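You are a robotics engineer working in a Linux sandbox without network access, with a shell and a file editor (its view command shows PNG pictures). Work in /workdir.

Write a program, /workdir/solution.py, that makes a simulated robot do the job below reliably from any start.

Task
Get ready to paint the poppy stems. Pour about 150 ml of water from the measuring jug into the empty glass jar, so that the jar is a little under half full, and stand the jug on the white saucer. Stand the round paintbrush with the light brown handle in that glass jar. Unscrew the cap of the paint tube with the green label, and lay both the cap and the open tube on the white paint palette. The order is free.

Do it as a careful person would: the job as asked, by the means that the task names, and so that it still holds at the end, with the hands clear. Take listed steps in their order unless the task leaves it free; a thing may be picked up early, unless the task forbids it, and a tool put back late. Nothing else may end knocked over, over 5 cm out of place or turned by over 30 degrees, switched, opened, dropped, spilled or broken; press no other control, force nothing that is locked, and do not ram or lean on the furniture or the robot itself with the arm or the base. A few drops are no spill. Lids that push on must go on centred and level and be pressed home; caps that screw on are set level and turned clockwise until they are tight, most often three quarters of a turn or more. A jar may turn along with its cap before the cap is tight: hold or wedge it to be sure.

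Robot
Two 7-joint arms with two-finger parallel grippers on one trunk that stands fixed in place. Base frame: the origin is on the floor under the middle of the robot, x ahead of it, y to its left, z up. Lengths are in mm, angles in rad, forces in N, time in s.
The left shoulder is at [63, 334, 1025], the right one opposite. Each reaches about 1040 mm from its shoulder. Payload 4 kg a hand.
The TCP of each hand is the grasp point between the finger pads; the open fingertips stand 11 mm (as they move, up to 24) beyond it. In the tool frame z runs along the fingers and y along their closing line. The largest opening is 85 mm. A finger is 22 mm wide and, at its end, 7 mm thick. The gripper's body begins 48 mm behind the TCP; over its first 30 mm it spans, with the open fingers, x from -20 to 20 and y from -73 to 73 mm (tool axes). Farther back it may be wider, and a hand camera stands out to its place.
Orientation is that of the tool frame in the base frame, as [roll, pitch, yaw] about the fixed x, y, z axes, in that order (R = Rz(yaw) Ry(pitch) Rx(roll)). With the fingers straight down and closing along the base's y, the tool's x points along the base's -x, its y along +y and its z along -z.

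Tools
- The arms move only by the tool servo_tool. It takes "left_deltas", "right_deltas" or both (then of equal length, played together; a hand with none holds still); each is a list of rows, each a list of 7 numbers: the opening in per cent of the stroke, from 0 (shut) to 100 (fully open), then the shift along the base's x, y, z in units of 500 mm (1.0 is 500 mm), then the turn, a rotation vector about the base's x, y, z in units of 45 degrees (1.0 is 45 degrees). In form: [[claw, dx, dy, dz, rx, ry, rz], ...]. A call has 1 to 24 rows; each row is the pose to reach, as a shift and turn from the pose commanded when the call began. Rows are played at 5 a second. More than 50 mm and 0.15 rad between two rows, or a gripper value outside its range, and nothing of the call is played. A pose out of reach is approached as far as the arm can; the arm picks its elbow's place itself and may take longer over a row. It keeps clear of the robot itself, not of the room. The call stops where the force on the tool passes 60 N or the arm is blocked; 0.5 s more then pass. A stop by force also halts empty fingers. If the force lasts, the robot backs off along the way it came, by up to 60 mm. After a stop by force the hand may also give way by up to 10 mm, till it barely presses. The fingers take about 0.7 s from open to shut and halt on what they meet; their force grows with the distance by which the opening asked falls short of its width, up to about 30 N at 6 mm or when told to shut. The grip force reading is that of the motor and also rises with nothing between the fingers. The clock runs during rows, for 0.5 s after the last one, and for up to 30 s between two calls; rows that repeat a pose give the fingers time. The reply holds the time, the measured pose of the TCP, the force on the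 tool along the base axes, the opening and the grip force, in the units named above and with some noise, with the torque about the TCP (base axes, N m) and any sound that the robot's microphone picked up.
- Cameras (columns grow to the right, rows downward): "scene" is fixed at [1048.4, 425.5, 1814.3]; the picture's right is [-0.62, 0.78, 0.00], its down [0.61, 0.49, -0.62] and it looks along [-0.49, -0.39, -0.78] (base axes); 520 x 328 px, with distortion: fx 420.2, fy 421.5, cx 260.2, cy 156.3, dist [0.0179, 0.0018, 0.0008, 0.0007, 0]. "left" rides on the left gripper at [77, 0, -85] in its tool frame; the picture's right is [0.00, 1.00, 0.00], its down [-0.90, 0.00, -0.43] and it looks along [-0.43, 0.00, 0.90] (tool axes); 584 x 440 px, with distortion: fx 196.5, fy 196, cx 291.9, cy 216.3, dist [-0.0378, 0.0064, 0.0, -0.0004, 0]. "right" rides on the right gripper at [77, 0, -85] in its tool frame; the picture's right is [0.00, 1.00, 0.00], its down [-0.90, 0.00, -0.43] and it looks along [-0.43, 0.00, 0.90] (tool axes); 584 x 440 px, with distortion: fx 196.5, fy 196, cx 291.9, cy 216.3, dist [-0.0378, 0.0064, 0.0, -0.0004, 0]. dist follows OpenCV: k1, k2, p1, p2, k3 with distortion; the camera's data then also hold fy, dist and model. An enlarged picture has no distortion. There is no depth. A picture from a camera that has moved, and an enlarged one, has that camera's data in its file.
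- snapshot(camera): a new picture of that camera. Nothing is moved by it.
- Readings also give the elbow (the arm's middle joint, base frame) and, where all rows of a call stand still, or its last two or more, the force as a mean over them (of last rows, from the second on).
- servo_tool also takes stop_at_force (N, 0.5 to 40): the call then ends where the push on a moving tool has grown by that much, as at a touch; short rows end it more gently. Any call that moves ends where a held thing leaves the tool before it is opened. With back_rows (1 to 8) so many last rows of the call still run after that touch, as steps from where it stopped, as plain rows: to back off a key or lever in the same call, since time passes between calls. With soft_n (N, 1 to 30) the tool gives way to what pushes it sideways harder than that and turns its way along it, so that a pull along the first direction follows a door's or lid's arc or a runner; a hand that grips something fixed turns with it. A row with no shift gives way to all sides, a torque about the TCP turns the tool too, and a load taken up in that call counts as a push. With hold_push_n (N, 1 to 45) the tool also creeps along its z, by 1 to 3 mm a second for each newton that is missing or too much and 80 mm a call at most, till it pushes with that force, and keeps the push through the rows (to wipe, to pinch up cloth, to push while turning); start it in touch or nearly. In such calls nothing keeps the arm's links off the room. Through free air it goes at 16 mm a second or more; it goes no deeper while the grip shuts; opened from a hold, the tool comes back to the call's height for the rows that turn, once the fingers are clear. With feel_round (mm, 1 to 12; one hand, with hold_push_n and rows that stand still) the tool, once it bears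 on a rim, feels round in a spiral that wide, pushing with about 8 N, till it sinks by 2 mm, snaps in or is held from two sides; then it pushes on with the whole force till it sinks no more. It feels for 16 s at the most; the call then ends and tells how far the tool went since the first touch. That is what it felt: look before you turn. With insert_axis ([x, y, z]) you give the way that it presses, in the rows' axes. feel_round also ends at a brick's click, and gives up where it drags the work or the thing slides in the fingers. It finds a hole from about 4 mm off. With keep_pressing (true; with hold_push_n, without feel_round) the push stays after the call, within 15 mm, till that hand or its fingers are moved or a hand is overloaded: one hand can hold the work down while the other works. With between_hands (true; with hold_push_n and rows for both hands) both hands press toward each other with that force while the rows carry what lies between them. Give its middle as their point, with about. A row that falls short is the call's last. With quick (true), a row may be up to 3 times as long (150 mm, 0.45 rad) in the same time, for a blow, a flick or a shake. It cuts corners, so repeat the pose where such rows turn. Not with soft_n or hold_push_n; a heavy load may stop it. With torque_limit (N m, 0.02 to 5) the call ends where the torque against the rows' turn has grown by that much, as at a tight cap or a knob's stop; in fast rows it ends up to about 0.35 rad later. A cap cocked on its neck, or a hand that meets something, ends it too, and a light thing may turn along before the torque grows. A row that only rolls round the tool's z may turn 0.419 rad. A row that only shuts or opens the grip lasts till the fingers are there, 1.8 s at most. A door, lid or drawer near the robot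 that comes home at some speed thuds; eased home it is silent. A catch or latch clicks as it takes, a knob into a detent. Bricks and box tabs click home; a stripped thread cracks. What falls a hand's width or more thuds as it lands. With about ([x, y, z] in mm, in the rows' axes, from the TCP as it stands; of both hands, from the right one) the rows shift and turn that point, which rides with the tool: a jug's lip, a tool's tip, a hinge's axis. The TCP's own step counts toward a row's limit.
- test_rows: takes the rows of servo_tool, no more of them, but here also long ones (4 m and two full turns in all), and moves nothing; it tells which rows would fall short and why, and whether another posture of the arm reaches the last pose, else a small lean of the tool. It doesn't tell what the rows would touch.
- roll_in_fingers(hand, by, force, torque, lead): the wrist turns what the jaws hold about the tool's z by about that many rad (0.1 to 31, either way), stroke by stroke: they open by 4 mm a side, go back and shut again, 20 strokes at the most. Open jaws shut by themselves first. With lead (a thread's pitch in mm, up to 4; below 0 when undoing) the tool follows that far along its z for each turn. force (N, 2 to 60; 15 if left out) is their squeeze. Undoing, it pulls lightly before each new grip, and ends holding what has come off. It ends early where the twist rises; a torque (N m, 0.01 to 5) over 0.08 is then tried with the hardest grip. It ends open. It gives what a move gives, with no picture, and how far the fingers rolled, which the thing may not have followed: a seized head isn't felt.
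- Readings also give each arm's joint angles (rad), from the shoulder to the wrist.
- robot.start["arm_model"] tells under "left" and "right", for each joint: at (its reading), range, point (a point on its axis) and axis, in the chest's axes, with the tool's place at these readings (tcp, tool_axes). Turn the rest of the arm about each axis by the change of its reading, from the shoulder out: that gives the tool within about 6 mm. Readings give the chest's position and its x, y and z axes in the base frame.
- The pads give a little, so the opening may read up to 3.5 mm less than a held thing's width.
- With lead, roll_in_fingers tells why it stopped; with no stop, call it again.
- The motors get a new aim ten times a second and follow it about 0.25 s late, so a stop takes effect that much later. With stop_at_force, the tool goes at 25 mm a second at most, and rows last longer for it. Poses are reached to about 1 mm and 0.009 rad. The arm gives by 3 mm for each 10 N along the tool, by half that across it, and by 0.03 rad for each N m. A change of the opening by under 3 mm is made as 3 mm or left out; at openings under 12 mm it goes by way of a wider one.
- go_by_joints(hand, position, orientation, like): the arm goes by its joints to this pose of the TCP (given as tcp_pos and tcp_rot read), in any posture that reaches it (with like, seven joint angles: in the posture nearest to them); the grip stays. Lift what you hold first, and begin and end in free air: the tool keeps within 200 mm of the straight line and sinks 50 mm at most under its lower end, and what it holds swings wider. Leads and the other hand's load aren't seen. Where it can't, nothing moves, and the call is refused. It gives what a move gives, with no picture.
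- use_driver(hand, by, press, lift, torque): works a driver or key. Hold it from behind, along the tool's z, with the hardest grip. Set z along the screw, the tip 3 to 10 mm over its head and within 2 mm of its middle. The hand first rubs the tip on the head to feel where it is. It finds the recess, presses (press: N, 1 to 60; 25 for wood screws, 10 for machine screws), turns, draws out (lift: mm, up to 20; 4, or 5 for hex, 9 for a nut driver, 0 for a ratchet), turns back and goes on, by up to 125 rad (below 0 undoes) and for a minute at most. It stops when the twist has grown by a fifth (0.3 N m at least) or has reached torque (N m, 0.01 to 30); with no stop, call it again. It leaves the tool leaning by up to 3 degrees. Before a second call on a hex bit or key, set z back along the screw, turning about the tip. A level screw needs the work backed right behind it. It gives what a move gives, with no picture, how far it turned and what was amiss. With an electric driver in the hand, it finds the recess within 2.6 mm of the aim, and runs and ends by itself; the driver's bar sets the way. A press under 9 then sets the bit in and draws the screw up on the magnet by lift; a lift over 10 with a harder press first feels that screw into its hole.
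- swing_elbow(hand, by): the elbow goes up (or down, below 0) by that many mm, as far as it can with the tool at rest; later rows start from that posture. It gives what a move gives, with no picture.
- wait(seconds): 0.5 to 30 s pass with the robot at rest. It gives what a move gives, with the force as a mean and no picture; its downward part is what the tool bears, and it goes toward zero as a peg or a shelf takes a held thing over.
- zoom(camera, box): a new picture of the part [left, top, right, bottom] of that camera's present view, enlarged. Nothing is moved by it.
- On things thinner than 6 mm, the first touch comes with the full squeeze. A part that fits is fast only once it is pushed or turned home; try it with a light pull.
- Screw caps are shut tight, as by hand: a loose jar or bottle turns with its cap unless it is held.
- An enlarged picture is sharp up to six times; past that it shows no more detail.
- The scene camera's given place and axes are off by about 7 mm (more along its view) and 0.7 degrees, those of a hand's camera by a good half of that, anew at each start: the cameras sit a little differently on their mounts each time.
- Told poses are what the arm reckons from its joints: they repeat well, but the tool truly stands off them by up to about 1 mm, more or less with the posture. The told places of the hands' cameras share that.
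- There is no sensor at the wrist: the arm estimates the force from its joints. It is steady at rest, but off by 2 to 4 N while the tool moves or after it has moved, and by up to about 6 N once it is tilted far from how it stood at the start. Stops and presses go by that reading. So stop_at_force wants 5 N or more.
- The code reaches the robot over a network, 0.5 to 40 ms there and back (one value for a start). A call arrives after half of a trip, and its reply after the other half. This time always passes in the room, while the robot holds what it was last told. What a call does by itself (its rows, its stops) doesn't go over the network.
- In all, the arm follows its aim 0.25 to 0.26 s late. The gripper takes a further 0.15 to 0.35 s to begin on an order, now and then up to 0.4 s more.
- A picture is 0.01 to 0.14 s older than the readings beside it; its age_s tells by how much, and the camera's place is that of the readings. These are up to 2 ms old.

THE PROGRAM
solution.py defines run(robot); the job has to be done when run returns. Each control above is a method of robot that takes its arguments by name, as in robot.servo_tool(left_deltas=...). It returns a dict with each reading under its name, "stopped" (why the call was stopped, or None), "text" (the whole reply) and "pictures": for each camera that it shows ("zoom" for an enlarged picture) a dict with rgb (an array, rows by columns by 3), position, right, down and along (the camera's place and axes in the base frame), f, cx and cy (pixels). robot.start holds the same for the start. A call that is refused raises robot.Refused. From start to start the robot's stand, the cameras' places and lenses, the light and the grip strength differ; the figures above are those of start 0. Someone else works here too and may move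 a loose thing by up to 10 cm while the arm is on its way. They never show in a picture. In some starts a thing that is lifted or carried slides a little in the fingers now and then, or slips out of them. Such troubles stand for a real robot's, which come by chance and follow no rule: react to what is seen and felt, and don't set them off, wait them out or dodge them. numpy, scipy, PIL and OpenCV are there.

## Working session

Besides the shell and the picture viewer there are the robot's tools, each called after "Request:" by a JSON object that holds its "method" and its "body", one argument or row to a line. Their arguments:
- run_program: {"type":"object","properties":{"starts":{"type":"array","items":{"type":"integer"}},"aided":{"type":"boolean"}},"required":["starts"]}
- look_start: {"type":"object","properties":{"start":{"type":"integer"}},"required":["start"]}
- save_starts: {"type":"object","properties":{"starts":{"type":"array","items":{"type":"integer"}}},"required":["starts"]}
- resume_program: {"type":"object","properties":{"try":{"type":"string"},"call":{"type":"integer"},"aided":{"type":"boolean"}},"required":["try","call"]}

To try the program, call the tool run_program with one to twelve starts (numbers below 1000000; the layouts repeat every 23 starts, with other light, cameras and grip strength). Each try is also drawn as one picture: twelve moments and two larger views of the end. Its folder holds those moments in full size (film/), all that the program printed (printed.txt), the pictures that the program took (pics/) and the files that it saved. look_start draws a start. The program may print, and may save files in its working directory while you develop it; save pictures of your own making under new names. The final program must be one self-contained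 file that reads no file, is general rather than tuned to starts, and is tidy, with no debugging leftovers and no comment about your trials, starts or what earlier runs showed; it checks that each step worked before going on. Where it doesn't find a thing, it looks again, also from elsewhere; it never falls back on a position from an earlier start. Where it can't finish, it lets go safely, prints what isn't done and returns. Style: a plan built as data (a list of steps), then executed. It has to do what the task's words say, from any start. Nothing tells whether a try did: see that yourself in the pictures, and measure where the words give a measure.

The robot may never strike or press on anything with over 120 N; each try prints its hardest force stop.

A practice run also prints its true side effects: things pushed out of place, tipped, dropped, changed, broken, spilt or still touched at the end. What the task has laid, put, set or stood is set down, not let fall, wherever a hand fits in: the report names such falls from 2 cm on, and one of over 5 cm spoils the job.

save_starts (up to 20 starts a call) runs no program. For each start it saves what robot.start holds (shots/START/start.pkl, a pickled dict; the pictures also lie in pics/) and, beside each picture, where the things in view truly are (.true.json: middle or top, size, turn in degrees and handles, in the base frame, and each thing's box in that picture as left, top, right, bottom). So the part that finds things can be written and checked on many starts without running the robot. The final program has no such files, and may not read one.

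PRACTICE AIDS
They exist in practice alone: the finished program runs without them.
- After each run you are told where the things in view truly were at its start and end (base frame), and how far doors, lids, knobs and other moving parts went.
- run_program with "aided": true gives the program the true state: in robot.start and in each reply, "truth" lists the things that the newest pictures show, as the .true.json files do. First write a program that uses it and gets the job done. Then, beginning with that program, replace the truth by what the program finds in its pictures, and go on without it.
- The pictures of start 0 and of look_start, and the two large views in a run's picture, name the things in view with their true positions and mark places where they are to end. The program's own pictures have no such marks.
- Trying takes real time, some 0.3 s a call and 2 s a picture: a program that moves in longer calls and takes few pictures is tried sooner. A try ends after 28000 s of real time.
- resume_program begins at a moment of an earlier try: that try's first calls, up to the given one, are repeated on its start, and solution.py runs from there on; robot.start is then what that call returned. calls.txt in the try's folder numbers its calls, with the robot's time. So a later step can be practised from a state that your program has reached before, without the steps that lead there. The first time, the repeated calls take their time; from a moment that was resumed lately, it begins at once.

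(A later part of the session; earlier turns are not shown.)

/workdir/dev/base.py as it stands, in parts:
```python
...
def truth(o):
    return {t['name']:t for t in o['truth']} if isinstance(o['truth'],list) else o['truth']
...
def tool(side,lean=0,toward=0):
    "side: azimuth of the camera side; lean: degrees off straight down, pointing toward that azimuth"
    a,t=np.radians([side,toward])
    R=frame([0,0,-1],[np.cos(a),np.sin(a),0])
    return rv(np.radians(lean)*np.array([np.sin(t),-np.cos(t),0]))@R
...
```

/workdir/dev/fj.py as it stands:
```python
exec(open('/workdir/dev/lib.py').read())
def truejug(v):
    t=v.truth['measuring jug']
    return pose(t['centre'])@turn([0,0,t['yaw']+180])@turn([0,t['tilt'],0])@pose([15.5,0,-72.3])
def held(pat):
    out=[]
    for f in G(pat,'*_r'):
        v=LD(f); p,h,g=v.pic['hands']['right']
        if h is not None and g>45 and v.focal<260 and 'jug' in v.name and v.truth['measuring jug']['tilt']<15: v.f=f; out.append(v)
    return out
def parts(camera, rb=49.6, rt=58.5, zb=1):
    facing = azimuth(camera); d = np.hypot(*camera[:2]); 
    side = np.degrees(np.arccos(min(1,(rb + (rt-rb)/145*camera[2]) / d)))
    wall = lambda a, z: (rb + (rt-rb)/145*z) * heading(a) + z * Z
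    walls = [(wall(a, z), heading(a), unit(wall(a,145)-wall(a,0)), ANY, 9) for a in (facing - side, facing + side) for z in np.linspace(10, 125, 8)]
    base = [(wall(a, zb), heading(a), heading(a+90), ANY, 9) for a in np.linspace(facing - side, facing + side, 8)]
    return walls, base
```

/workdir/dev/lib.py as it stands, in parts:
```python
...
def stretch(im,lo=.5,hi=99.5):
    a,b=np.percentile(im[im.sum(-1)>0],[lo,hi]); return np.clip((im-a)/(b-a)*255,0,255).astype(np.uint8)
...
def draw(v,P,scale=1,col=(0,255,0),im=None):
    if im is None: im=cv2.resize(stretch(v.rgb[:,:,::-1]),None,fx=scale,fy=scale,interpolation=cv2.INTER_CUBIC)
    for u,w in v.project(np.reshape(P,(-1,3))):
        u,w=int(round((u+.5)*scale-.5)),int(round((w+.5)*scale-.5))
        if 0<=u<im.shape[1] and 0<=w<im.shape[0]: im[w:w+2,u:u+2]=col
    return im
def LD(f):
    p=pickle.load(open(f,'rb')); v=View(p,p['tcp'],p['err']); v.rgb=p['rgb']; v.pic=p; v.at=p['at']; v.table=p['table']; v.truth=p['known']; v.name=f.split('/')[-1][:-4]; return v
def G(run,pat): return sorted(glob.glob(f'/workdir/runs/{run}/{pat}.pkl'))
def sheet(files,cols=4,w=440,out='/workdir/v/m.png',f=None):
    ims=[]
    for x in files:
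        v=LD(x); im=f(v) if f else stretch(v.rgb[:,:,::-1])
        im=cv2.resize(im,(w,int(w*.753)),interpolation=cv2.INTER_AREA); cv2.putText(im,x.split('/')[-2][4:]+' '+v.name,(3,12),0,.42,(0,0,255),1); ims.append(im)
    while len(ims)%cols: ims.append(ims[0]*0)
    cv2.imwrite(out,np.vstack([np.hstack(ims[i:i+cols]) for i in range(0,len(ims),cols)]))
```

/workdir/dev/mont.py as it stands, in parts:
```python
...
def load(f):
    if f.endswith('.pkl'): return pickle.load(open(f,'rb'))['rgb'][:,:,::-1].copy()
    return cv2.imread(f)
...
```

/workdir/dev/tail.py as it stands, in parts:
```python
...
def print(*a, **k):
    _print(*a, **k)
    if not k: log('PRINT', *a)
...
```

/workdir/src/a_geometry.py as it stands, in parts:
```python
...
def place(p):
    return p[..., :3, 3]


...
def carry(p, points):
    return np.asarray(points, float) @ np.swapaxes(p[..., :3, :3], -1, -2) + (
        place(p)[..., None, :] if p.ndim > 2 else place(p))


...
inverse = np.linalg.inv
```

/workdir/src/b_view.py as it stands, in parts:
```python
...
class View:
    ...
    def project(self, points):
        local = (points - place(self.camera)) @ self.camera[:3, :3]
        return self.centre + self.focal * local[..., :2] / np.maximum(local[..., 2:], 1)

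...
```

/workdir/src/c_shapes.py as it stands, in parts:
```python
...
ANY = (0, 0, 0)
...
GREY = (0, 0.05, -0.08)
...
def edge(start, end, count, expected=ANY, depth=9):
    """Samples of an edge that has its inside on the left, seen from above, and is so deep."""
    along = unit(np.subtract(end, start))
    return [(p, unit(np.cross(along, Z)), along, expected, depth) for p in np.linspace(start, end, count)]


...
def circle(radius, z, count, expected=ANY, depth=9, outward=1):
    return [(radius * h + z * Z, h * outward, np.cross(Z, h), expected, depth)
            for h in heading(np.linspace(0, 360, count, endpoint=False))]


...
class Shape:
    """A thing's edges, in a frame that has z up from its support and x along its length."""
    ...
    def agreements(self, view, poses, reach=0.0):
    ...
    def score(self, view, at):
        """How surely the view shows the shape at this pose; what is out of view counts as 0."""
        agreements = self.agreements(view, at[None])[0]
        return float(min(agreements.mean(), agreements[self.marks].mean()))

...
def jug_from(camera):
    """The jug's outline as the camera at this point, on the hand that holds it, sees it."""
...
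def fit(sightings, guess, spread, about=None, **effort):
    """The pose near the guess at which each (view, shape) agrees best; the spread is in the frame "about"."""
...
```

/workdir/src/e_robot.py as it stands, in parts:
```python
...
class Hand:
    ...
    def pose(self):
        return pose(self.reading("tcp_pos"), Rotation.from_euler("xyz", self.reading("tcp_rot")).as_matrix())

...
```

```bash
cd /workdir; cat > dev/t2.py <<'E'
exec(open('/workdir/dev/fj.py').read())
vs=[]
for f in G('03[68]*','*_r'):
    p=pickle.load(open(f,'rb'))
    if p['hands']['right'][1] is not None and p['hands']['right'][2]>45 and p['f']<260 and p['truth'] and any(t['name']=='measuring jug' for t in p['truth']):
        v=LD(f); v.f=f; vs.append(v)
print(len(vs))
A=[];B=[]
for v in vs:
    tj=truejug(v); sh=jug_from(carry(inverse(tj),place(v.camera)))
    best=fit([(v,sh)],tj,(1,1,1.5,1,1,1),v.tool@pose(12*Z))
    d=inverse(tj)@best
    sc=[sh.score(v,fit([(v,sh)],best@pose(-s*Z),(1.5,1,1,1.5,1.5,1),v.tool@pose(12*Z),rounds=10,tries=150)) for s in (-10,6,12,24)]
    print(v.f[14:-4], 'tilt',v.truth['measuring jug']['tilt'], 'tcp',place(inverse(best)@v.tool).round(), 'd',place(d).round(),round(sh.score(v,best),2),np.array(sc))
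    A.append(sh.agreements(v,best[None])[0]); B.append(np.mean([sh.agreements(v,(best@pose(-s*Z))[None])[0] for s in (6,12,24)],0))
A=np.array(A);B=np.array(B);T=np.array([v.truth['measuring jug']['tilt']>20 for v in vs])
for i,p in enumerate(sh.points): print(i,p.round(),'up %.2f %.2f  tilt %.2f %.2f'%(A[~T,i].mean(),B[~T,i].mean(),A[T,i].mean(),B[T,i].mean()))
E
python3 dev/t2.py
```

```text
73
036_start24/014_take_jug_r tilt 2 tcp [-76.   1. 113.] d [-0.  1.  1.] 0.37 [0.28 0.33 0.24 0.31]
036_start24/017_bring_jug_to_jar_r tilt 2 tcp [-76.   0. 113.] d [ 3. -1.  1.] 0.34 [0.26 0.26 0.28 0.29]
036_start24/022_take_jug_r tilt 1 tcp [-79.   4. 113.] d [-0.  0. -0.] 0.4 [0.26 0.32 0.22 0.29]
036_start24/025_bring_jug_to_jar_r tilt 2 tcp [-77.   1. 113.] d [ 2. -3.  2.] 0.34 [0.22 0.32 0.29 0.32]
036_start24/030_take_jug_r tilt 4 tcp [-81.  -3. 139.] d [ 1.  7. -1.] 0.41 [0.26 0.4  0.4  0.24]
036_start24/034_take_jug_r tilt 2 tcp [-78.   3. 111.] d [-0.  2.  1.] 0.33 [0.24 0.33 0.27 0.27]
036_start24/037_bring_jug_to_jar_r tilt 3 tcp [-81.   5. 137.] d [-1.  5. -1.] 0.41 [0.35 0.37 0.29 0.29]
036_start24/042_take_jug_r tilt 2 tcp [-78.   0. 113.] d [-2.  8. -1.] 0.32 [0.19 0.31 0.22 0.22]
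036_start24/043_stand_jug_r tilt 2 tcp [-77.   0. 115.] d [-1.  6. -2.] 0.35 [0.21 0.29 0.27 0.21]
036_start24/044_stand_jug_r tilt 4 tcp [-78.   6. 117.] d [-1. -1.  0.] 0.38 [0.29 0.29 0.32 0.34]
036_start3/014_take_jug_r tilt 2 tcp [-76.  -4. 112.] d [-2. -2.  2.] 0.41 [0.25 0.36 0.31 0.3 ]
036_start3/017_bring_jug_to_jar_r tilt 2 tcp [-79.  -1. 113.] d [ 3. -4.  2.] 0.32 [0.31 0.29 0.27 0.29]
036_start3/022_take_jug_r tilt 2 tcp [-75.  -1. 113.] d [-1. -2.  2.] 0.37 [0.32 0.33 0.27 0.28]
036_start3/025_bring_jug_to_jar_r tilt 3 tcp [-76.  -1. 113.] d [ 1. -4.  2.] 0.38 [0.27 0.3  0.31 0.26]
036_start3/030_take_jug_r tilt 5 tcp [-77.  -3. 139.] d [0. 1. 1.] 0.38 [0.26 0.35 0.24 0.29]
036_start3/046_take_jug_r tilt 2 tcp [-76.  -1. 113.] d [-2. -0.  1.] 0.35 [0.19 0.27 0.28 0.32]
036_start3/047_stand_jug_r tilt 2 tcp [-76.  -1. 113.] d [-3.  0.  1.] 0.36 [0.23 0.31 0.24 0.31]
036_start3/048_stand_jug_r tilt 1 tcp [-79.   1. 114.] d [3. 0. 1.] 0.33 [0.29 0.29 0.3  0.32]
036_start3/054_take_jug_r tilt 2 tcp [-77.   3. 112.] d [-2. -0.  2.] 0.36 [0.24 0.36 0.25 0.26]
036_start3/055_stand_jug_r tilt 2 tcp [-77.   3. 112.] d [-2.  0.  2.] 0.35 [0.23 0.34 0.24 0.26]
036_start3/056_stand_jug_r tilt 1 tcp [-78.   1. 114.] d [ 2. -0.  0.] 0.36 [0.33 0.31 0.3  0.31]
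036_start30/014_take_jug_r tilt 3 tcp [-75.  -1. 128.] d [-2.  1.  2.] 0.47 [0.37 0.4  0.26 0.28]
036_start30/017_bring_jug_to_jar_r tilt 1 tcp [-77.  -3. 128.] d [0. 1. 2.] 0.47 [0.34 0.47 0.31 0.26]
036_start30/022_take_jug_r tilt 2 tcp [-75.  -1. 113.] d [-1.  0.  1.] 0.41 [0.34 0.37 0.32 0.33]
036_start30/027_take_jug_r tilt 1 tcp [-76.   1. 114.] d [-2.  1. -0.] 0.36 [0.25 0.27 0.29 0.26]
036_start30/030_bring_jug_to_jar_r tilt 3 tcp [-76.   1. 112.] d [ 1. -3.  1.] 0.37 [0.3  0.34 0.29 0.3 ]
036_start31/014_take_jug_r tilt 2 tcp [-75.  -5. 114.] d [-2.  1.  1.] 0.42 [0.29 0.36 0.27 0.31]
036_start31/017_bring_jug_to_jar_r tilt 3 tcp [-76.  -1. 114.] d [2. 3. 1.] 0.38 [0.29 0.27 0.29 0.3 ]
036_start31/022_take_jug_r tilt 2 tcp [-78.   3. 114.] d [ 1. -1.  1.] 0.4 [0.25 0.36 0.26 0.29]
036_start31/025_bring_jug_to_jar_r tilt 2 tcp [-76.   2. 113.] d [ 1. -4.  2.] 0.38 [0.27 0.36 0.29 0.32]
036_start31/030_take_jug_r tilt 1 tcp [-78.   2. 112.] d [-1.  0.  1.] 0.39 [0.27 0.36 0.3  0.28]
036_start31/033_bring_jug_to_jar_r tilt 5 tcp [-80.   3. 111.] d [ 1. -5.  3.] 0.4 [0.23 0.41 0.32 0.3 ]
036_start31/038_take_jug_r tilt 2 tcp [-77.  -4. 115.] d [0. 0. 0.] 0.37 [0.27 0.36 0.29 0.27]
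036_start31/041_bring_jug_to_jar_r tilt 4 tcp [-78.   1. 113.] d [ 3. -4.  2.] 0.34 [0.26 0.29 0.26 0.28]
036_start31/046_take_jug_r tilt 1 tcp [-75.  -4. 113.] d [-1. -3.  3.] 0.34 [0.26 0.34 0.32 0.3 ]
036_start31/047_stand_jug_r tilt 1 tcp [-76.   2. 114.] d [-1. -4.  1.] 0.34 [0.27 0.34 0.32 0.29]
036_start31/048_stand_jug_r tilt 7 tcp [-81.   1. 125.] d [-0. -0.  2.] 0.42 [0.31 0.41 0.3  0.37]
036_start31/052_take_jug_r tilt 2 tcp [-76.  -1. 112.] d [-0. -2.  3.] 0.36 [0.25 0.35 0.29 0.28]
036_start31/053_stand_jug_r tilt 2 tcp [-76.  -1. 112.] d [ 0. -2.  3.] 0.34 [0.24 0.32 0.31 0.27]
036_start31/054_stand_jug_r tilt 4 tcp [-80.  -0. 112.] d [ 5. -4.  2.] 0.33 [0.28 0.34 0.29 0.33]
036_start31/060_take_jug_r tilt 1 tcp [-75.   1. 113.] d [-1. -1.  3.] 0.39 [0.26 0.35 0.28 0.26]
036_start31/061_stand_jug_r tilt 1 tcp [-76.   1. 114.] d [-1. -1.  1.] 0.38 [0.29 0.32 0.31 0.26]
036_start31/062_stand_jug_r tilt 5 tcp [-81.   1. 111.] d [ 5. -3.  3.] 0.3 [0.23 0.28 0.23 0.31]
036_start31/068_take_jug_r tilt 5 tcp [-80.  -2. 137.] d [-2.  2.  1.] 0.42 [0.32 0.37 0.31 0.29]
038_start24/014_take_jug_r tilt 1 tcp [-77.   1. 115.] d [-0. -0. -1.] 0.39 [0.38 0.34 0.23 0.33]
038_start24/017_bring_jug_to_jar_r tilt 1 tcp [-77.   3. 112.] d [1. 1. 1.] 0.34 [0.19 0.28 0.28 0.27]
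038_start24/020_pour_r tilt 52 tcp [-77.   1. 114.] d [-0. -3.  1.] 0.3 [0.25 0.25 0.21 0.21]
038_start24/023_pour_r tilt 55 tcp [-76.   1. 113.] d [-2. -1.  1.] 0.31 [0.26 0.29 0.21 0.23]
038_start24/026_pour_r tilt 58 tcp [-75.   2. 113.] d [-1.  0.  1.] 0.31 [0.25 0.22 0.21 0.25]
038_start24/029_pour_r tilt 60 tcp [-74.   2. 113.] d [-3.  0.  1.] 0.33 [0.29 0.3  0.22 0.3 ]
038_start24/031_stand_jug_r tilt 0 tcp [-77.   1. 113.] d [ 0. -1.  1.] 0.35 [0.2  0.32 0.27 0.27]
038_start3/014_take_jug_r tilt 2 tcp [-76.  -1. 113.] d [-0. -1.  1.] 0.36 [0.34 0.33 0.23 0.29]
038_start3/017_bring_jug_to_jar_r tilt 3 tcp [-77.  -3. 119.] d [-0.  6. -1.] 0.38 [0.23 0.34 0.27 0.22]
038_start3/020_pour_r tilt 52 tcp [-76.   1. 118.] d [-2. -4.  1.] 0.31 [0.21 0.27 0.26 0.25]
038_start3/023_pour_r tilt 55 tcp [-76.   2. 118.] d [-3. -2.  0.] 0.33 [0.29 0.29 0.27 0.24]
038_start3/026_pour_r tilt 57 tcp [-76.   2. 118.] d [-4. -2.  0.] 0.32 [0.24 0.29 0.23 0.25]
038_start3/029_pour_r tilt 59 tcp [-76.  -0. 118.] d [-2. -4.  0.] 0.34 [0.25 0.3  0.22 0.29]
038_start3/032_pour_r tilt 61 tcp [-76.   2. 118.] d [-4.  1.  0.] 0.36 [0.27 0.32 0.26 0.29]
038_start3/034_stand_jug_r tilt 1 tcp [-77.   1. 117.] d [ 1. -1.  2.] 0.37 [0.31 0.33 0.27 0.25]
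038_start30/014_take_jug_r tilt 1 tcp [-75.  -3. 115.] d [-2.  1.  0.] 0.42 [0.3  0.38 0.3  0.31]
038_start30/017_bring_jug_to_jar_r tilt 1 tcp [-77.  -3. 116.] d [ 0.  9. -1.] 0.38 [0.26 0.36 0.25 0.26]
038_start30/020_pour_r tilt 54 tcp [-76.   1. 117.] d [-3.  4. -0.] 0.32 [0.21 0.25 0.21 0.23]
038_start30/023_pour_r tilt 54 tcp [-76.   1. 117.] d [-2. -1. -1.] 0.34 [0.26 0.26 0.23 0.25]
038_start30/026_pour_r tilt 57 tcp [-76.  -3. 116.] d [-3.  6.  0.] 0.33 [0.22 0.26 0.23 0.23]
038_start30/029_pour_r tilt 59 tcp [-76.  -2. 117.] d [-3.  6. -0.] 0.38 [0.23 0.36 0.29 0.3 ]
038_start30/031_stand_jug_r tilt 1 tcp [-76.  -1. 120.] d [-2.  1.  0.] 0.49 [0.46 0.47 0.3  0.21]
038_start31/014_take_jug_r tilt 2 tcp [-77.   2. 114.] d [-1.  0.  1.] 0.41 [0.27 0.36 0.27 0.3 ]
038_start31/017_bring_jug_to_jar_r tilt 1 tcp [-77.   1. 115.] d [0. 1. 1.] 0.38 [0.23 0.37 0.29 0.27]
038_start31/020_pour_r tilt 51 tcp [-76.   1. 116.] d [-4. -4. -1.] 0.27 [0.25 0.27 0.23 0.27]
038_start31/023_pour_r tilt 55 tcp [-76.   4. 115.] d [-3. -1. -1.] 0.34 [0.28 0.31 0.24 0.27]
038_start31/026_pour_r tilt 58 tcp [-76.   0. 115.] d [-3.  1. -1.] 0.34 [0.28 0.31 0.26 0.26]
038_start31/029_pour_r tilt 60 tcp [-76.  -0. 116.] d [-3. -4. -1.] 0.32 [0.27 0.33 0.22 0.28]
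038_start31/031_stand_jug_r tilt 2 tcp [-78.  -3. 117.] d [ 0.  5. -2.] 0.39 [0.26 0.37 0.31 0.33]
0 [-48.  11.   1.] up 0.42 0.27  tilt 0.59 0.43
1 [-50.  -2.   1.] up 0.53 0.25  tilt 0.63 0.46
2 [-47. -16.   1.] up 0.52 0.20  tilt 0.57 0.16
3 [-41. -28.   1.] up 0.34 0.19  tilt 0.30 0.05
4 [-32. -38.   1.] up 0.32 0.16  tilt 0.37 -0.09
5 [-21. -45.   1.] up 0.46 0.31  tilt 0.41 0.18
6 [ -8. -49.   1.] up 0.50 0.33  tilt 0.49 0.33
7 [  6. -49.   1.] up 0.50 0.32  tilt 0.59 0.27
8 [-49.  11.  10.] up 0.53 0.46  tilt 0.67 0.60
9 [-50.  12.  26.] up 0.64 0.51  tilt 0.64 0.63
10 [-51.  12.  43.] up 0.55 0.55  tilt 0.65 0.61
11 [-52.  12.  59.] up 0.49 0.48  tilt 0.77 0.61
12 [-53.  12.  76.] up 0.42 0.45  tilt 0.72 0.62
13 [-54.  13.  92.] up 0.43 0.39  tilt 0.67 0.57
14 [-55.  13. 109.] up 0.29 0.33  tilt 0.21 0.60
15 [-56.  13. 125.] up 0.46 0.33  tilt 0.60 0.65
16 [  6. -50.  10.] up 0.64 0.54  tilt 0.67 0.53
17 [  6. -51.  26.] up 0.58 0.58  tilt 0.61 0.54
18 [  6. -52.  43.] up 0.57 0.53  tilt 0.49 0.48
19 [  6. -53.  59.] up 0.56 0.51  tilt 0.47 0.45
20 [  7. -54.  76.] up 0.55 0.55  tilt 0.46 0.36
21 [  7. -55.  92.] up 0.48 0.54  tilt 0.52 0.35
22 [  7. -56. 109.] up 0.53 0.49  tilt 0.70 0.57
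23 [  7. -57. 125.] up 0.51 0.47  tilt 0.73 0.70
24 [-65.  10. 138.] up 0.50 0.23  tilt 0.20 0.05
25 [-70.  10. 138.] up 0.65 0.23  tilt 0.27 0.07
26 [-76.  10. 138.] up 0.66 0.23  tilt 0.33 0.05
27 [-81.  10. 137.] up 0.66 0.22  tilt 0.47 -0.08
28 [-86.  10. 137.] up 0.40 0.13  tilt 0.31 -0.09
29 [-65. -10. 128.] up 0.36 0.07  tilt 0.03 -0.18
30 [-70. -10. 128.] up 0.31 -0.04  tilt 0.04 -0.31
31 [-74. -10. 128.] up 0.44 0.09  tilt 0.01 -0.30
32 [-79. -10. 128.] up 0.40 0.10  tilt -0.04 -0.17
33 [-84. -10. 128.] up 0.40 0.03  tilt 0.12 -0.00
34 [ 70.   5. 145.] up 0.04 -0.07  tilt 0.09 0.01
35 [ 69.  10. 145.] up 0.14 -0.05  tilt 0.15 -0.15
36 [ 66.  15. 145.] up 0.23 -0.05  tilt 0.15 -0.27
37 [ 63.  20. 145.] up 0.48 -0.05  tilt 0.25 -0.22
38 [ 59.  24. 145.] up 0.60 -0.03  tilt 0.27 -0.20
39 [ 56.  28. 145.] up 0.50 -0.04  tilt 0.36 -0.10
40 [ 53.  32. 145.] up 0.53 0.00  tilt 0.25 -0.07
41 [ 49.  35. 145.] up 0.62 -0.02  tilt 0.36 -0.19
42 [ 46.  39. 145.] up 0.56 0.00  tilt 0.39 -0.18
43 [ 37.  47. 145.] up -0.02 -0.35  tilt -0.26 -0.46
44 [ 26.  54. 145.] up -0.08 -0.24  tilt -0.12 -0.11
45 [ 14.  58. 145.] up 0.08 -0.20  tilt -0.23 -0.36
46 [  2.  60. 145.] up 0.03 -0.08  tilt -0.02 -0.03
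47 [-10.  59. 145.] up 0.58 -0.10  tilt 0.58 -0.10
48 [-22.  55. 145.] up 0.14 0.05  tilt 0.26 -0.01
49 [-33.  49. 145.] up 0.27 0.11  tilt 0.03 0.12
50 [-43.  41. 145.] up 0.13 0.10  tilt 0.17 0.08
51 [-51.  32. 145.] up 0.41 0.30  tilt 0.45 0.30
52 [-56.  20. 145.] up 0.74 0.43  tilt 0.58 0.31
53 [ 70.  -5. 145.] up 0.05 -0.04  tilt 0.00 -0.02
54 [ 69. -10. 145.] up 0.07 0.01  tilt 0.00 0.02
55 [ 66. -15. 145.] up 0.06 0.03  tilt 0.00 -0.08
56 [ 63. -20. 145.] up 0.06 0.04  tilt 0.00 -0.07
57 [ 59. -24. 145.] up 0.07 0.01  tilt 0.00 0.02
58 [ 56. -28. 145.] up 0.09 0.02  tilt 0.00 0.00
59 [ 53. -32. 145.] up 0.08 0.00  tilt 0.00 -0.03
60 [ 49. -35. 145.] up 0.05 0.04  tilt 0.00 -0.01
61 [ 46. -39. 145.] up 0.07 0.02  tilt 0.00 0.06
62 [ 37. -47. 145.] up 0.09 0.10  tilt 0.00 0.06
63 [ 26. -54. 145.] up 0.13 0.18  tilt 0.12 0.33
64 [ 14. -58. 145.] up 0.29 0.37  tilt 0.35 0.20
65 [  2. -60. 145.] up 0.66 0.32  tilt 0.64 0.29
66 [-10. -59. 145.] up 0.57 0.26  tilt 0.69 0.23
67 [-22. -55. 145.] up 0.37 0.09  tilt 0.58 0.10
68 [-33. -49. 145.] up 0.36 -0.02  tilt 0.47 0.03
69 [-43. -41. 145.] up 0.45 0.08  tilt 0.55 0.07
70 [-51. -32. 145.] up 0.36 -0.08  tilt 0.34 0.04
71 [-56. -20. 145.] up 0.63 0.04  tilt 0.81 0.16
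```

```bash
cd /workdir; cat > dev/t3.py <<'E'
exec(open('/workdir/dev/fj.py').read())
fs=['runs/038_start31/029_pour_r','runs/038_start31/017_bring_jug_to_jar_r','runs/036_start24/030_take_jug_r','runs/038_start3/031_pour_r']
fs=['/workdir/'+f+'.pkl' for f in fs[:3]]+G('038_start30','*stand_jug_r')[:1]
def f(v):
    tj=truejug(v); sh=jug_from(carry(inverse(tj),place(v.camera)))
    best=fit([(v,sh)],tj,(1,1,1.5,1,1,1),v.tool@pose(12*Z))
    print(v.focal,v.centre,v.rgb.shape, carry(inverse(best),place(v.camera)))
    im=draw(v,carry(best,sh.points),1.6)
    return im
sheet(fs,cols=2,w=934,f=f)
E
python3 dev/t3.py
```

```text
185.8 [291.2 217.7] (443, 584, 3) [-79.25 -75.82 198.42]
185.8 [291.2 217.7] (443, 584, 3) [-81.59 -73.95 199.12]
185.8 [291.2 217.7] (443, 584, 3) [-87.09 -75.45 224.95]
185.8 [291.2 217.7] (443, 584, 3) [-87.05 -83.16 210.36]
```

View /workdir/v/m.png

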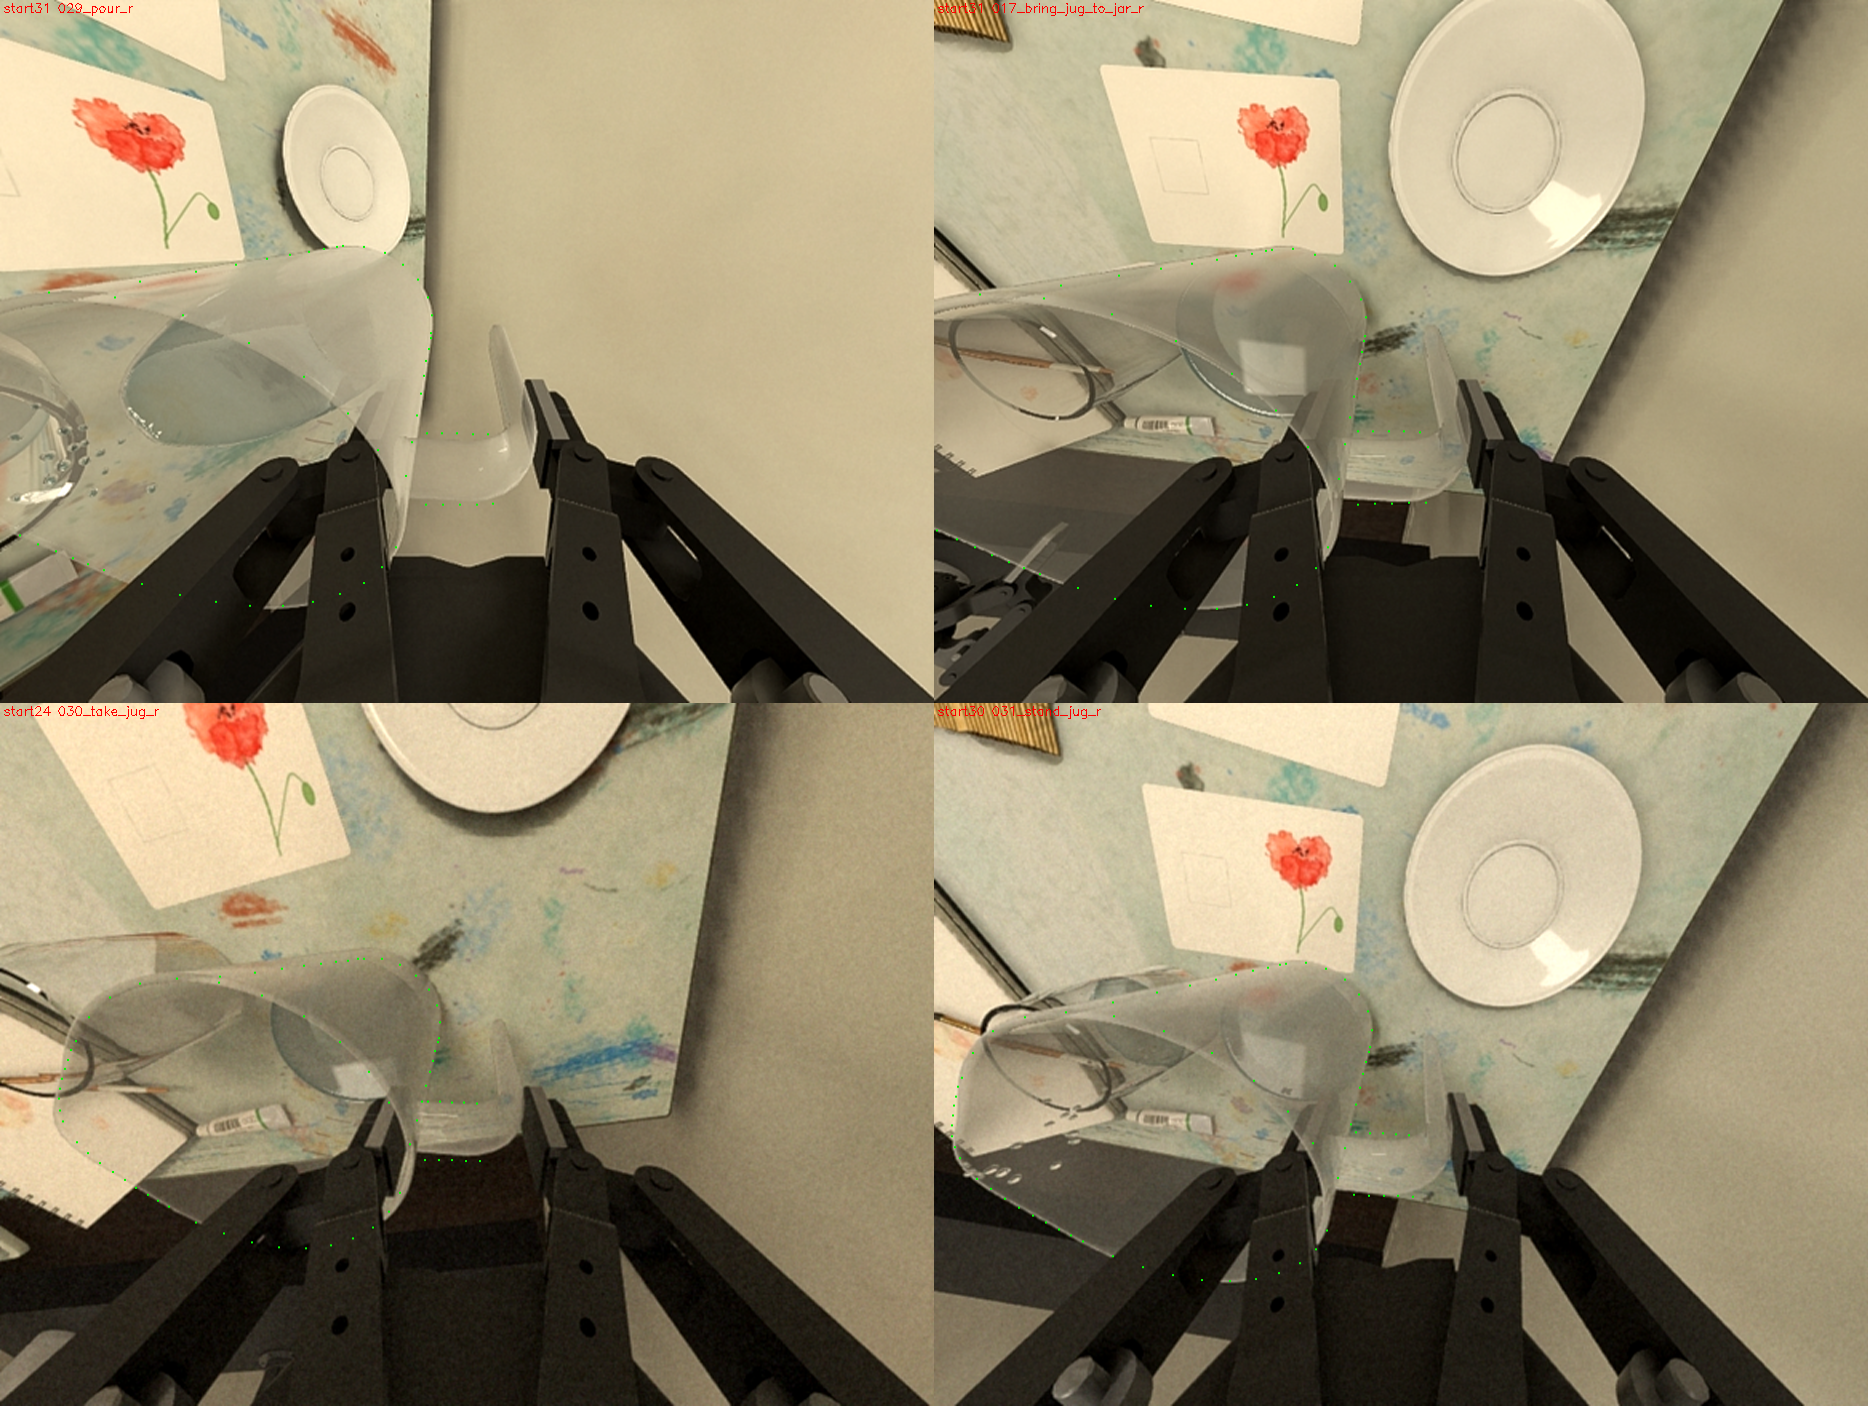

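```bash
cd /workdir; cat > dev/t4.py <<'E'
exec(open('/workdir/dev/fj.py').read())
fs=['runs/038_start31/029_pour_r','runs/038_start31/017_bring_jug_to_jar_r','runs/036_start24/030_take_jug_r','runs/038_start3/026_pour_r']
fs=['/workdir/'+f+'.pkl' for f in fs]
ims=[]
for f in fs:
    v=LD(f);tj=truejug(v); sh=jug_from(carry(inverse(tj),place(v.camera)))
    best=fit([(v,sh)],tj,(1,1,1.5,1,1,1),v.tool@pose(12*Z))
    im=cv2.resize(stretch(v.rgb[180:340,230:370,::-1],0.1,99.9),None,fx=6,fy=6,interpolation=cv2.INTER_CUBIC)
    def dr(P,col):
        for u,w in v.project(carry(best,P)):
            cv2.circle(im,(int((u-230+.5)*6),int((w-180+.5)*6)),2,col,-1)
    zs=np.arange(40,130,10)
    dr([(-89,10,z) for z in zs],(0,255,0)); dr([(-95,-10,z) for z in zs],(0,0,255)); dr([(-89,-10,z) for z in zs],(255,0,0))
    dr(sh.points[24:34],(0,255,255))
    ims.append(im)
cv2.imwrite('v/m.png',np.hstack(ims[:2]+ims[3:])[:, :])
E
python3 dev/t4.py
```

```text
(no output)
```

View /workdir/v/m.png

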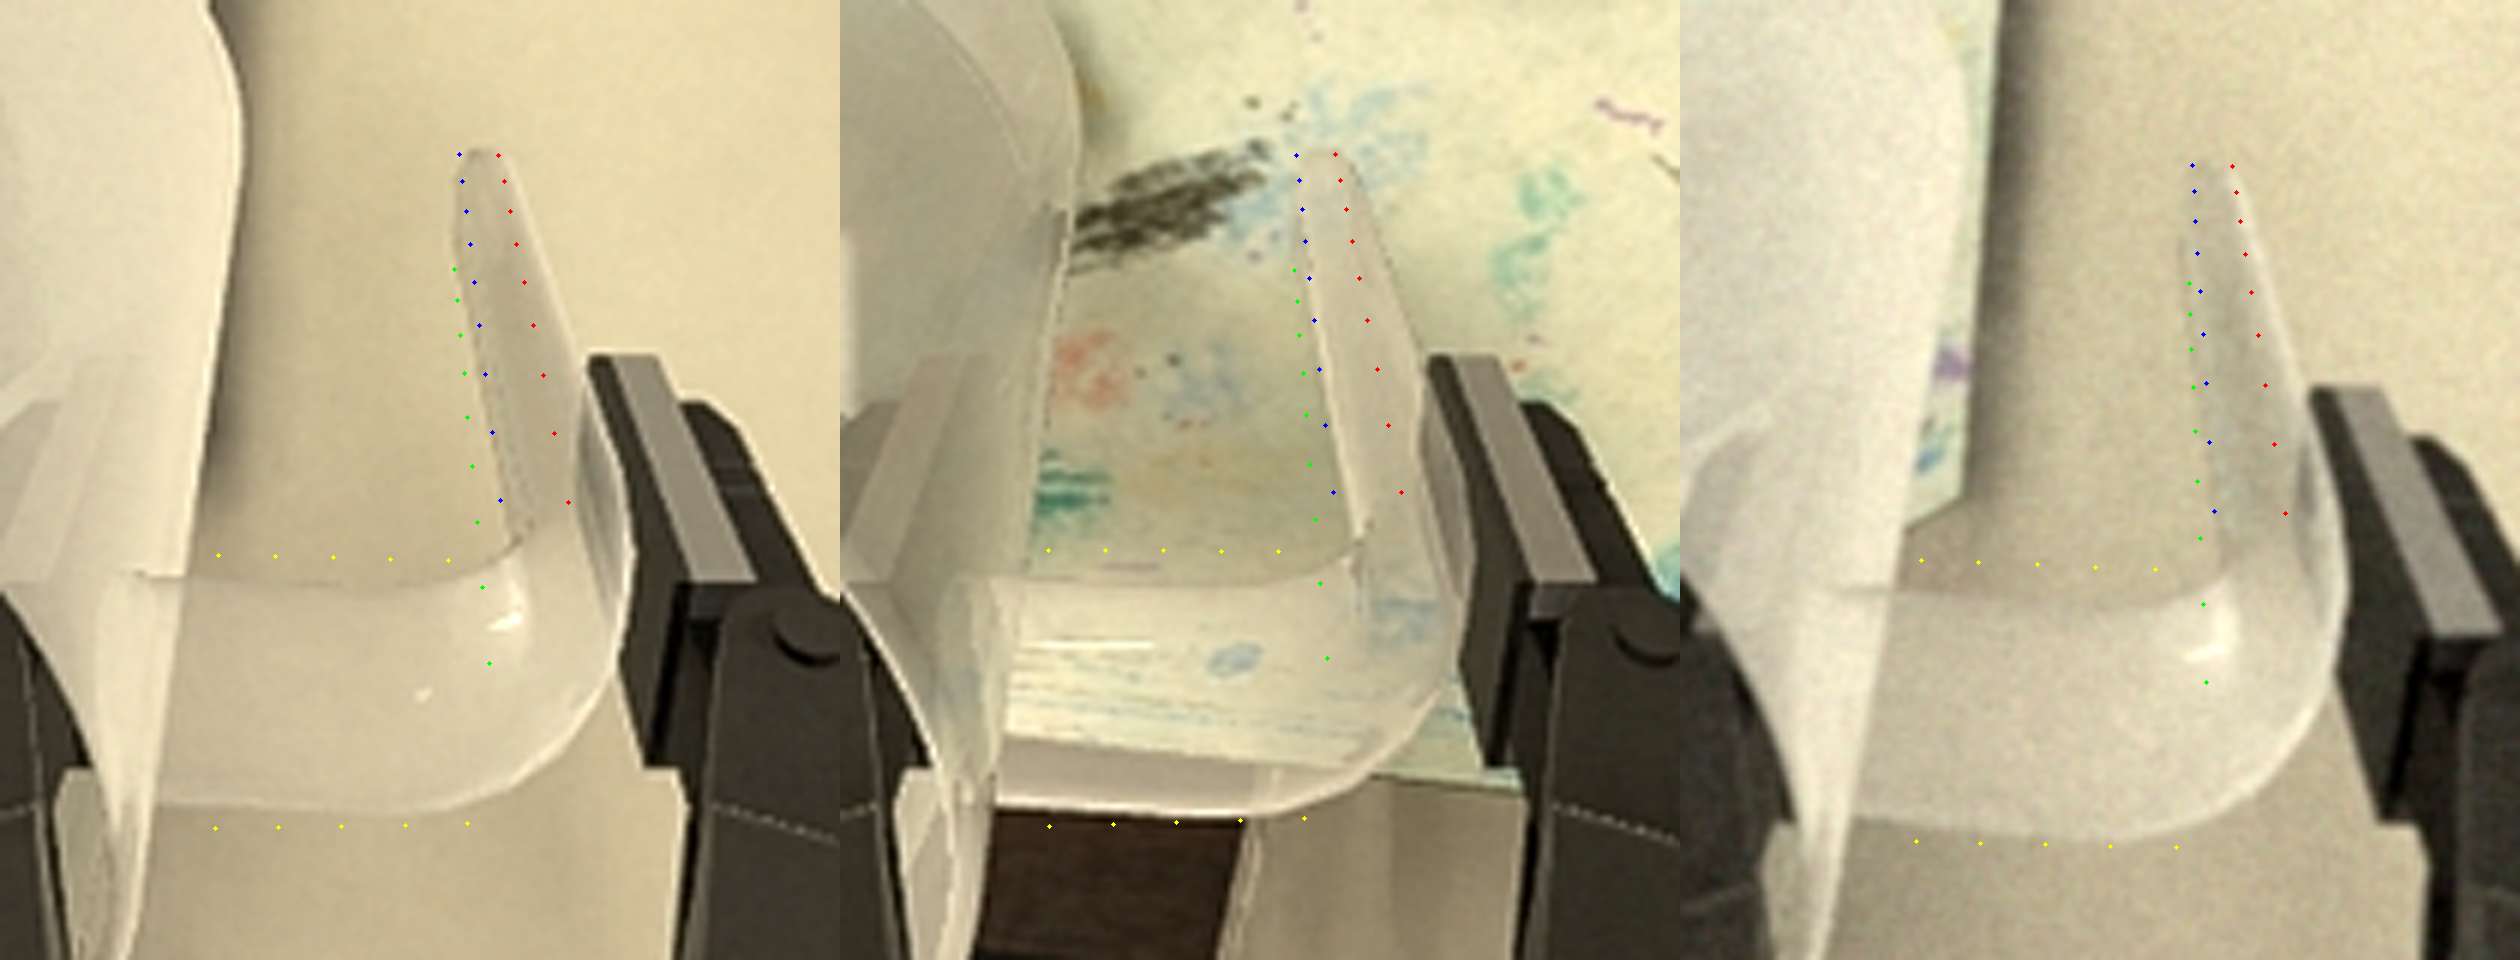

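```bash
cd /workdir; cat > dev/t5.py <<'E'
exec(open('/workdir/dev/fj.py').read())
vs=[]
for f in G('03[68]*','*_r'):
    p=pickle.load(open(f,'rb'))
    if p['hands']['right'][1] is not None and p['hands']['right'][2]>45 and p['f']<260 and p['truth'] and any(t['name']=='measuring jug' for t in p['truth']):
        v=LD(f); v.f=f; vs.append(v)
bs=[]
for v in vs:
    tj=truejug(v); sh=jug_from(carry(inverse(tj),place(v.camera)))
    bs.append(fit([(v,sh)],tj,(1,1,1.5,1,1,1),v.tool@pose(12*Z)))
pickle.dump([(v.f,b) for v,b in zip(vs,bs)],open('dev/held.pkl','wb'))
T=np.array([v.truth['measuring jug']['tilt']>20 for v in vs])
def ev(name,mk,rng):
    print(name)
    for p in rng:
        o=[]
        for c in (ANY,GREY):
            sh=Shape(mk(p,c)); s=np.array([sh.score(v,b) for v,b in zip(vs,bs)]); o+=[s[~T].mean(),s[T].mean()]
        print('  ',p,np.array(o))
ev('near',lambda y,c:edge((-80,y,133),(-65,y,133),5,c)[::1] if 0 else [(p,-Y,X,c,9) for p in np.linspace((-65,y,133),(-80,y,133),5)],np.arange(-16,-9,1.))
ev('far',lambda y,c:[(p,Y,X,c,9) for p in np.linspace((-65,y,138),(-80,y,138),5)],np.arange(6,13,1.))
for z in (50,75,100):
  ev('legin %d'%z,lambda x,c:[(p,X,Z,c,4) for p in np.linspace((x,0,z-8),(x,0,z+8),3)],np.arange(-93,-85,1.))
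  ev('legout %d'%z,lambda x,c:[(p,-X,Z,c,4) for p in np.linspace((x,-8,z-8),(x,-8,z+8),3)],np.arange(-101,-93,1.))
ev('tip',lambda z,c:[(np.array([x,-8,z]),-Z,X,c,9) for x in (-91,-93)],np.arange(28,48,2.))
E
python3 dev/t5.py
```

```text
near
   -16.0 [ 0.1  -0.1  -0.21 -0.15]
   -15.0 [ 0.18 -0.1  -0.19 -0.11]
   -14.0 [ 0.24 -0.01 -0.17 -0.08]
   -13.0 [ 0.29  0.1  -0.18 -0.04]
   -12.0 [ 0.28  0.2  -0.16 -0.06]
   -11.0 [ 0.32  0.23 -0.17 -0.13]
   -10.0 [ 0.32  0.16 -0.18 -0.18]
far
   6.0 [ 0.39  0.11 -0.27 -0.12]
   7.0 [ 0.5   0.23 -0.29 -0.13]
   8.0 [ 0.56  0.34 -0.32 -0.11]
   9.0 [ 0.54  0.29 -0.35 -0.07]
   10.0 [ 0.42  0.14 -0.39 -0.05]
   11.0 [ 0.26 -0.01 -0.38 -0.05]
   12.0 [ 0.14 -0.09 -0.36 -0.07]
legin 50
   -93.0 [ 0.23  0.16 -0.11  0.05]
   -92.0 [ 0.31  0.24 -0.13 -0.01]
   -91.0 [ 0.36  0.27 -0.13 -0.05]
   -90.0 [ 0.43  0.26 -0.15 -0.05]
   -89.0 [ 0.46  0.3  -0.2  -0.05]
   -88.0 [ 0.43  0.35 -0.21 -0.08]
   -87.0 [ 0.33  0.37 -0.22 -0.1 ]
   -86.0 [ 0.21  0.31 -0.21 -0.08]
legout 50
   -101.0 [ 0.27  0.18 -0.12  0.02]
   -100.0 [ 0.36  0.33 -0.15  0.11]
   -99.0 [ 0.43  0.48 -0.16  0.14]
   -98.0 [ 0.44  0.51 -0.13  0.14]
   -97.0 [ 0.39  0.49 -0.09  0.02]
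   -96.0 [ 0.35  0.5  -0.1  -0.22]
   -95.0 [ 0.29  0.53 -0.15 -0.38]
   -94.0 [ 0.23  0.47 -0.2  -0.4 ]
legin 75
   -93.0 [ 0.28  0.3  -0.15 -0.19]
   -92.0 [ 0.34  0.35 -0.13 -0.21]
   -91.0 [ 0.42  0.4  -0.09 -0.15]
   -90.0 [ 0.46  0.41 -0.07 -0.09]
   -89.0 [ 0.4   0.43 -0.08 -0.1 ]
   -88.0 [ 0.25  0.41 -0.06 -0.12]
   -87.0 [ 0.12  0.28 -0.11 -0.12]
   -86.0 [ 0.07  0.15 -0.15 -0.11]
legout 75
   -101.0 [ 0.33  0.25 -0.17  0.06]
   -100.0 [ 0.41  0.42 -0.1   0.14]
   -99.0 [ 0.44  0.49 -0.04  0.11]
   -98.0 [ 0.4   0.53 -0.03 -0.05]
   -97.0 [ 0.27  0.55 -0.04 -0.29]
   -96.0 [ 0.19  0.61 -0.1  -0.44]
   -95.0 [ 0.17  0.56 -0.15 -0.44]
   -94.0 [ 0.17  0.41 -0.18 -0.38]
legin 100
   -93.0 [ 0.37  0.25 -0.25 -0.31]
   -92.0 [ 0.36  0.31 -0.16 -0.2 ]
   -91.0 [ 0.42  0.38 -0.15 -0.12]
   -90.0 [ 0.35  0.45 -0.15 -0.1 ]
   -89.0 [ 0.17  0.43 -0.12 -0.07]
   -88.0 [ 0.01  0.18 -0.11 -0.02]
   -87.0 [-0.04  0.08 -0.15 -0.1 ]
   -86.0 [-0.03  0.09 -0.18 -0.13]
legout 100
   -101.0 [ 0.54  0.45 -0.36 -0.33]
   -100.0 [ 0.6   0.61 -0.35 -0.28]
   -99.0 [ 0.51  0.54 -0.35 -0.32]
   -98.0 [ 0.39  0.4  -0.33 -0.42]
   -97.0 [ 0.26  0.43 -0.29 -0.49]
   -96.0 [ 0.16  0.42 -0.23 -0.47]
   -95.0 [ 0.11  0.35 -0.17 -0.39]
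   -94.0 [ 0.12  0.24 -0.14 -0.27]
tip
   28.0 [-0.12 -0.08 -0.14 -0.01]
   30.0 [-0.13 -0.05 -0.14 -0.01]
   32.0 [-0.13 -0.07 -0.15  0.  ]
   34.0 [-0.15 -0.15 -0.14  0.01]
   36.0 [-0.18 -0.24 -0.1   0.03]
   38.0 [-0.2  -0.31 -0.07  0.02]
   40.0 [-0.21 -0.36 -0.05 -0.02]
   42.0 [-0.23 -0.37 -0.04 -0.08]
   44.0 [-0.24 -0.35 -0.05 -0.12]
   46.0 [-0.25 -0.31 -0.06 -0.11]
```

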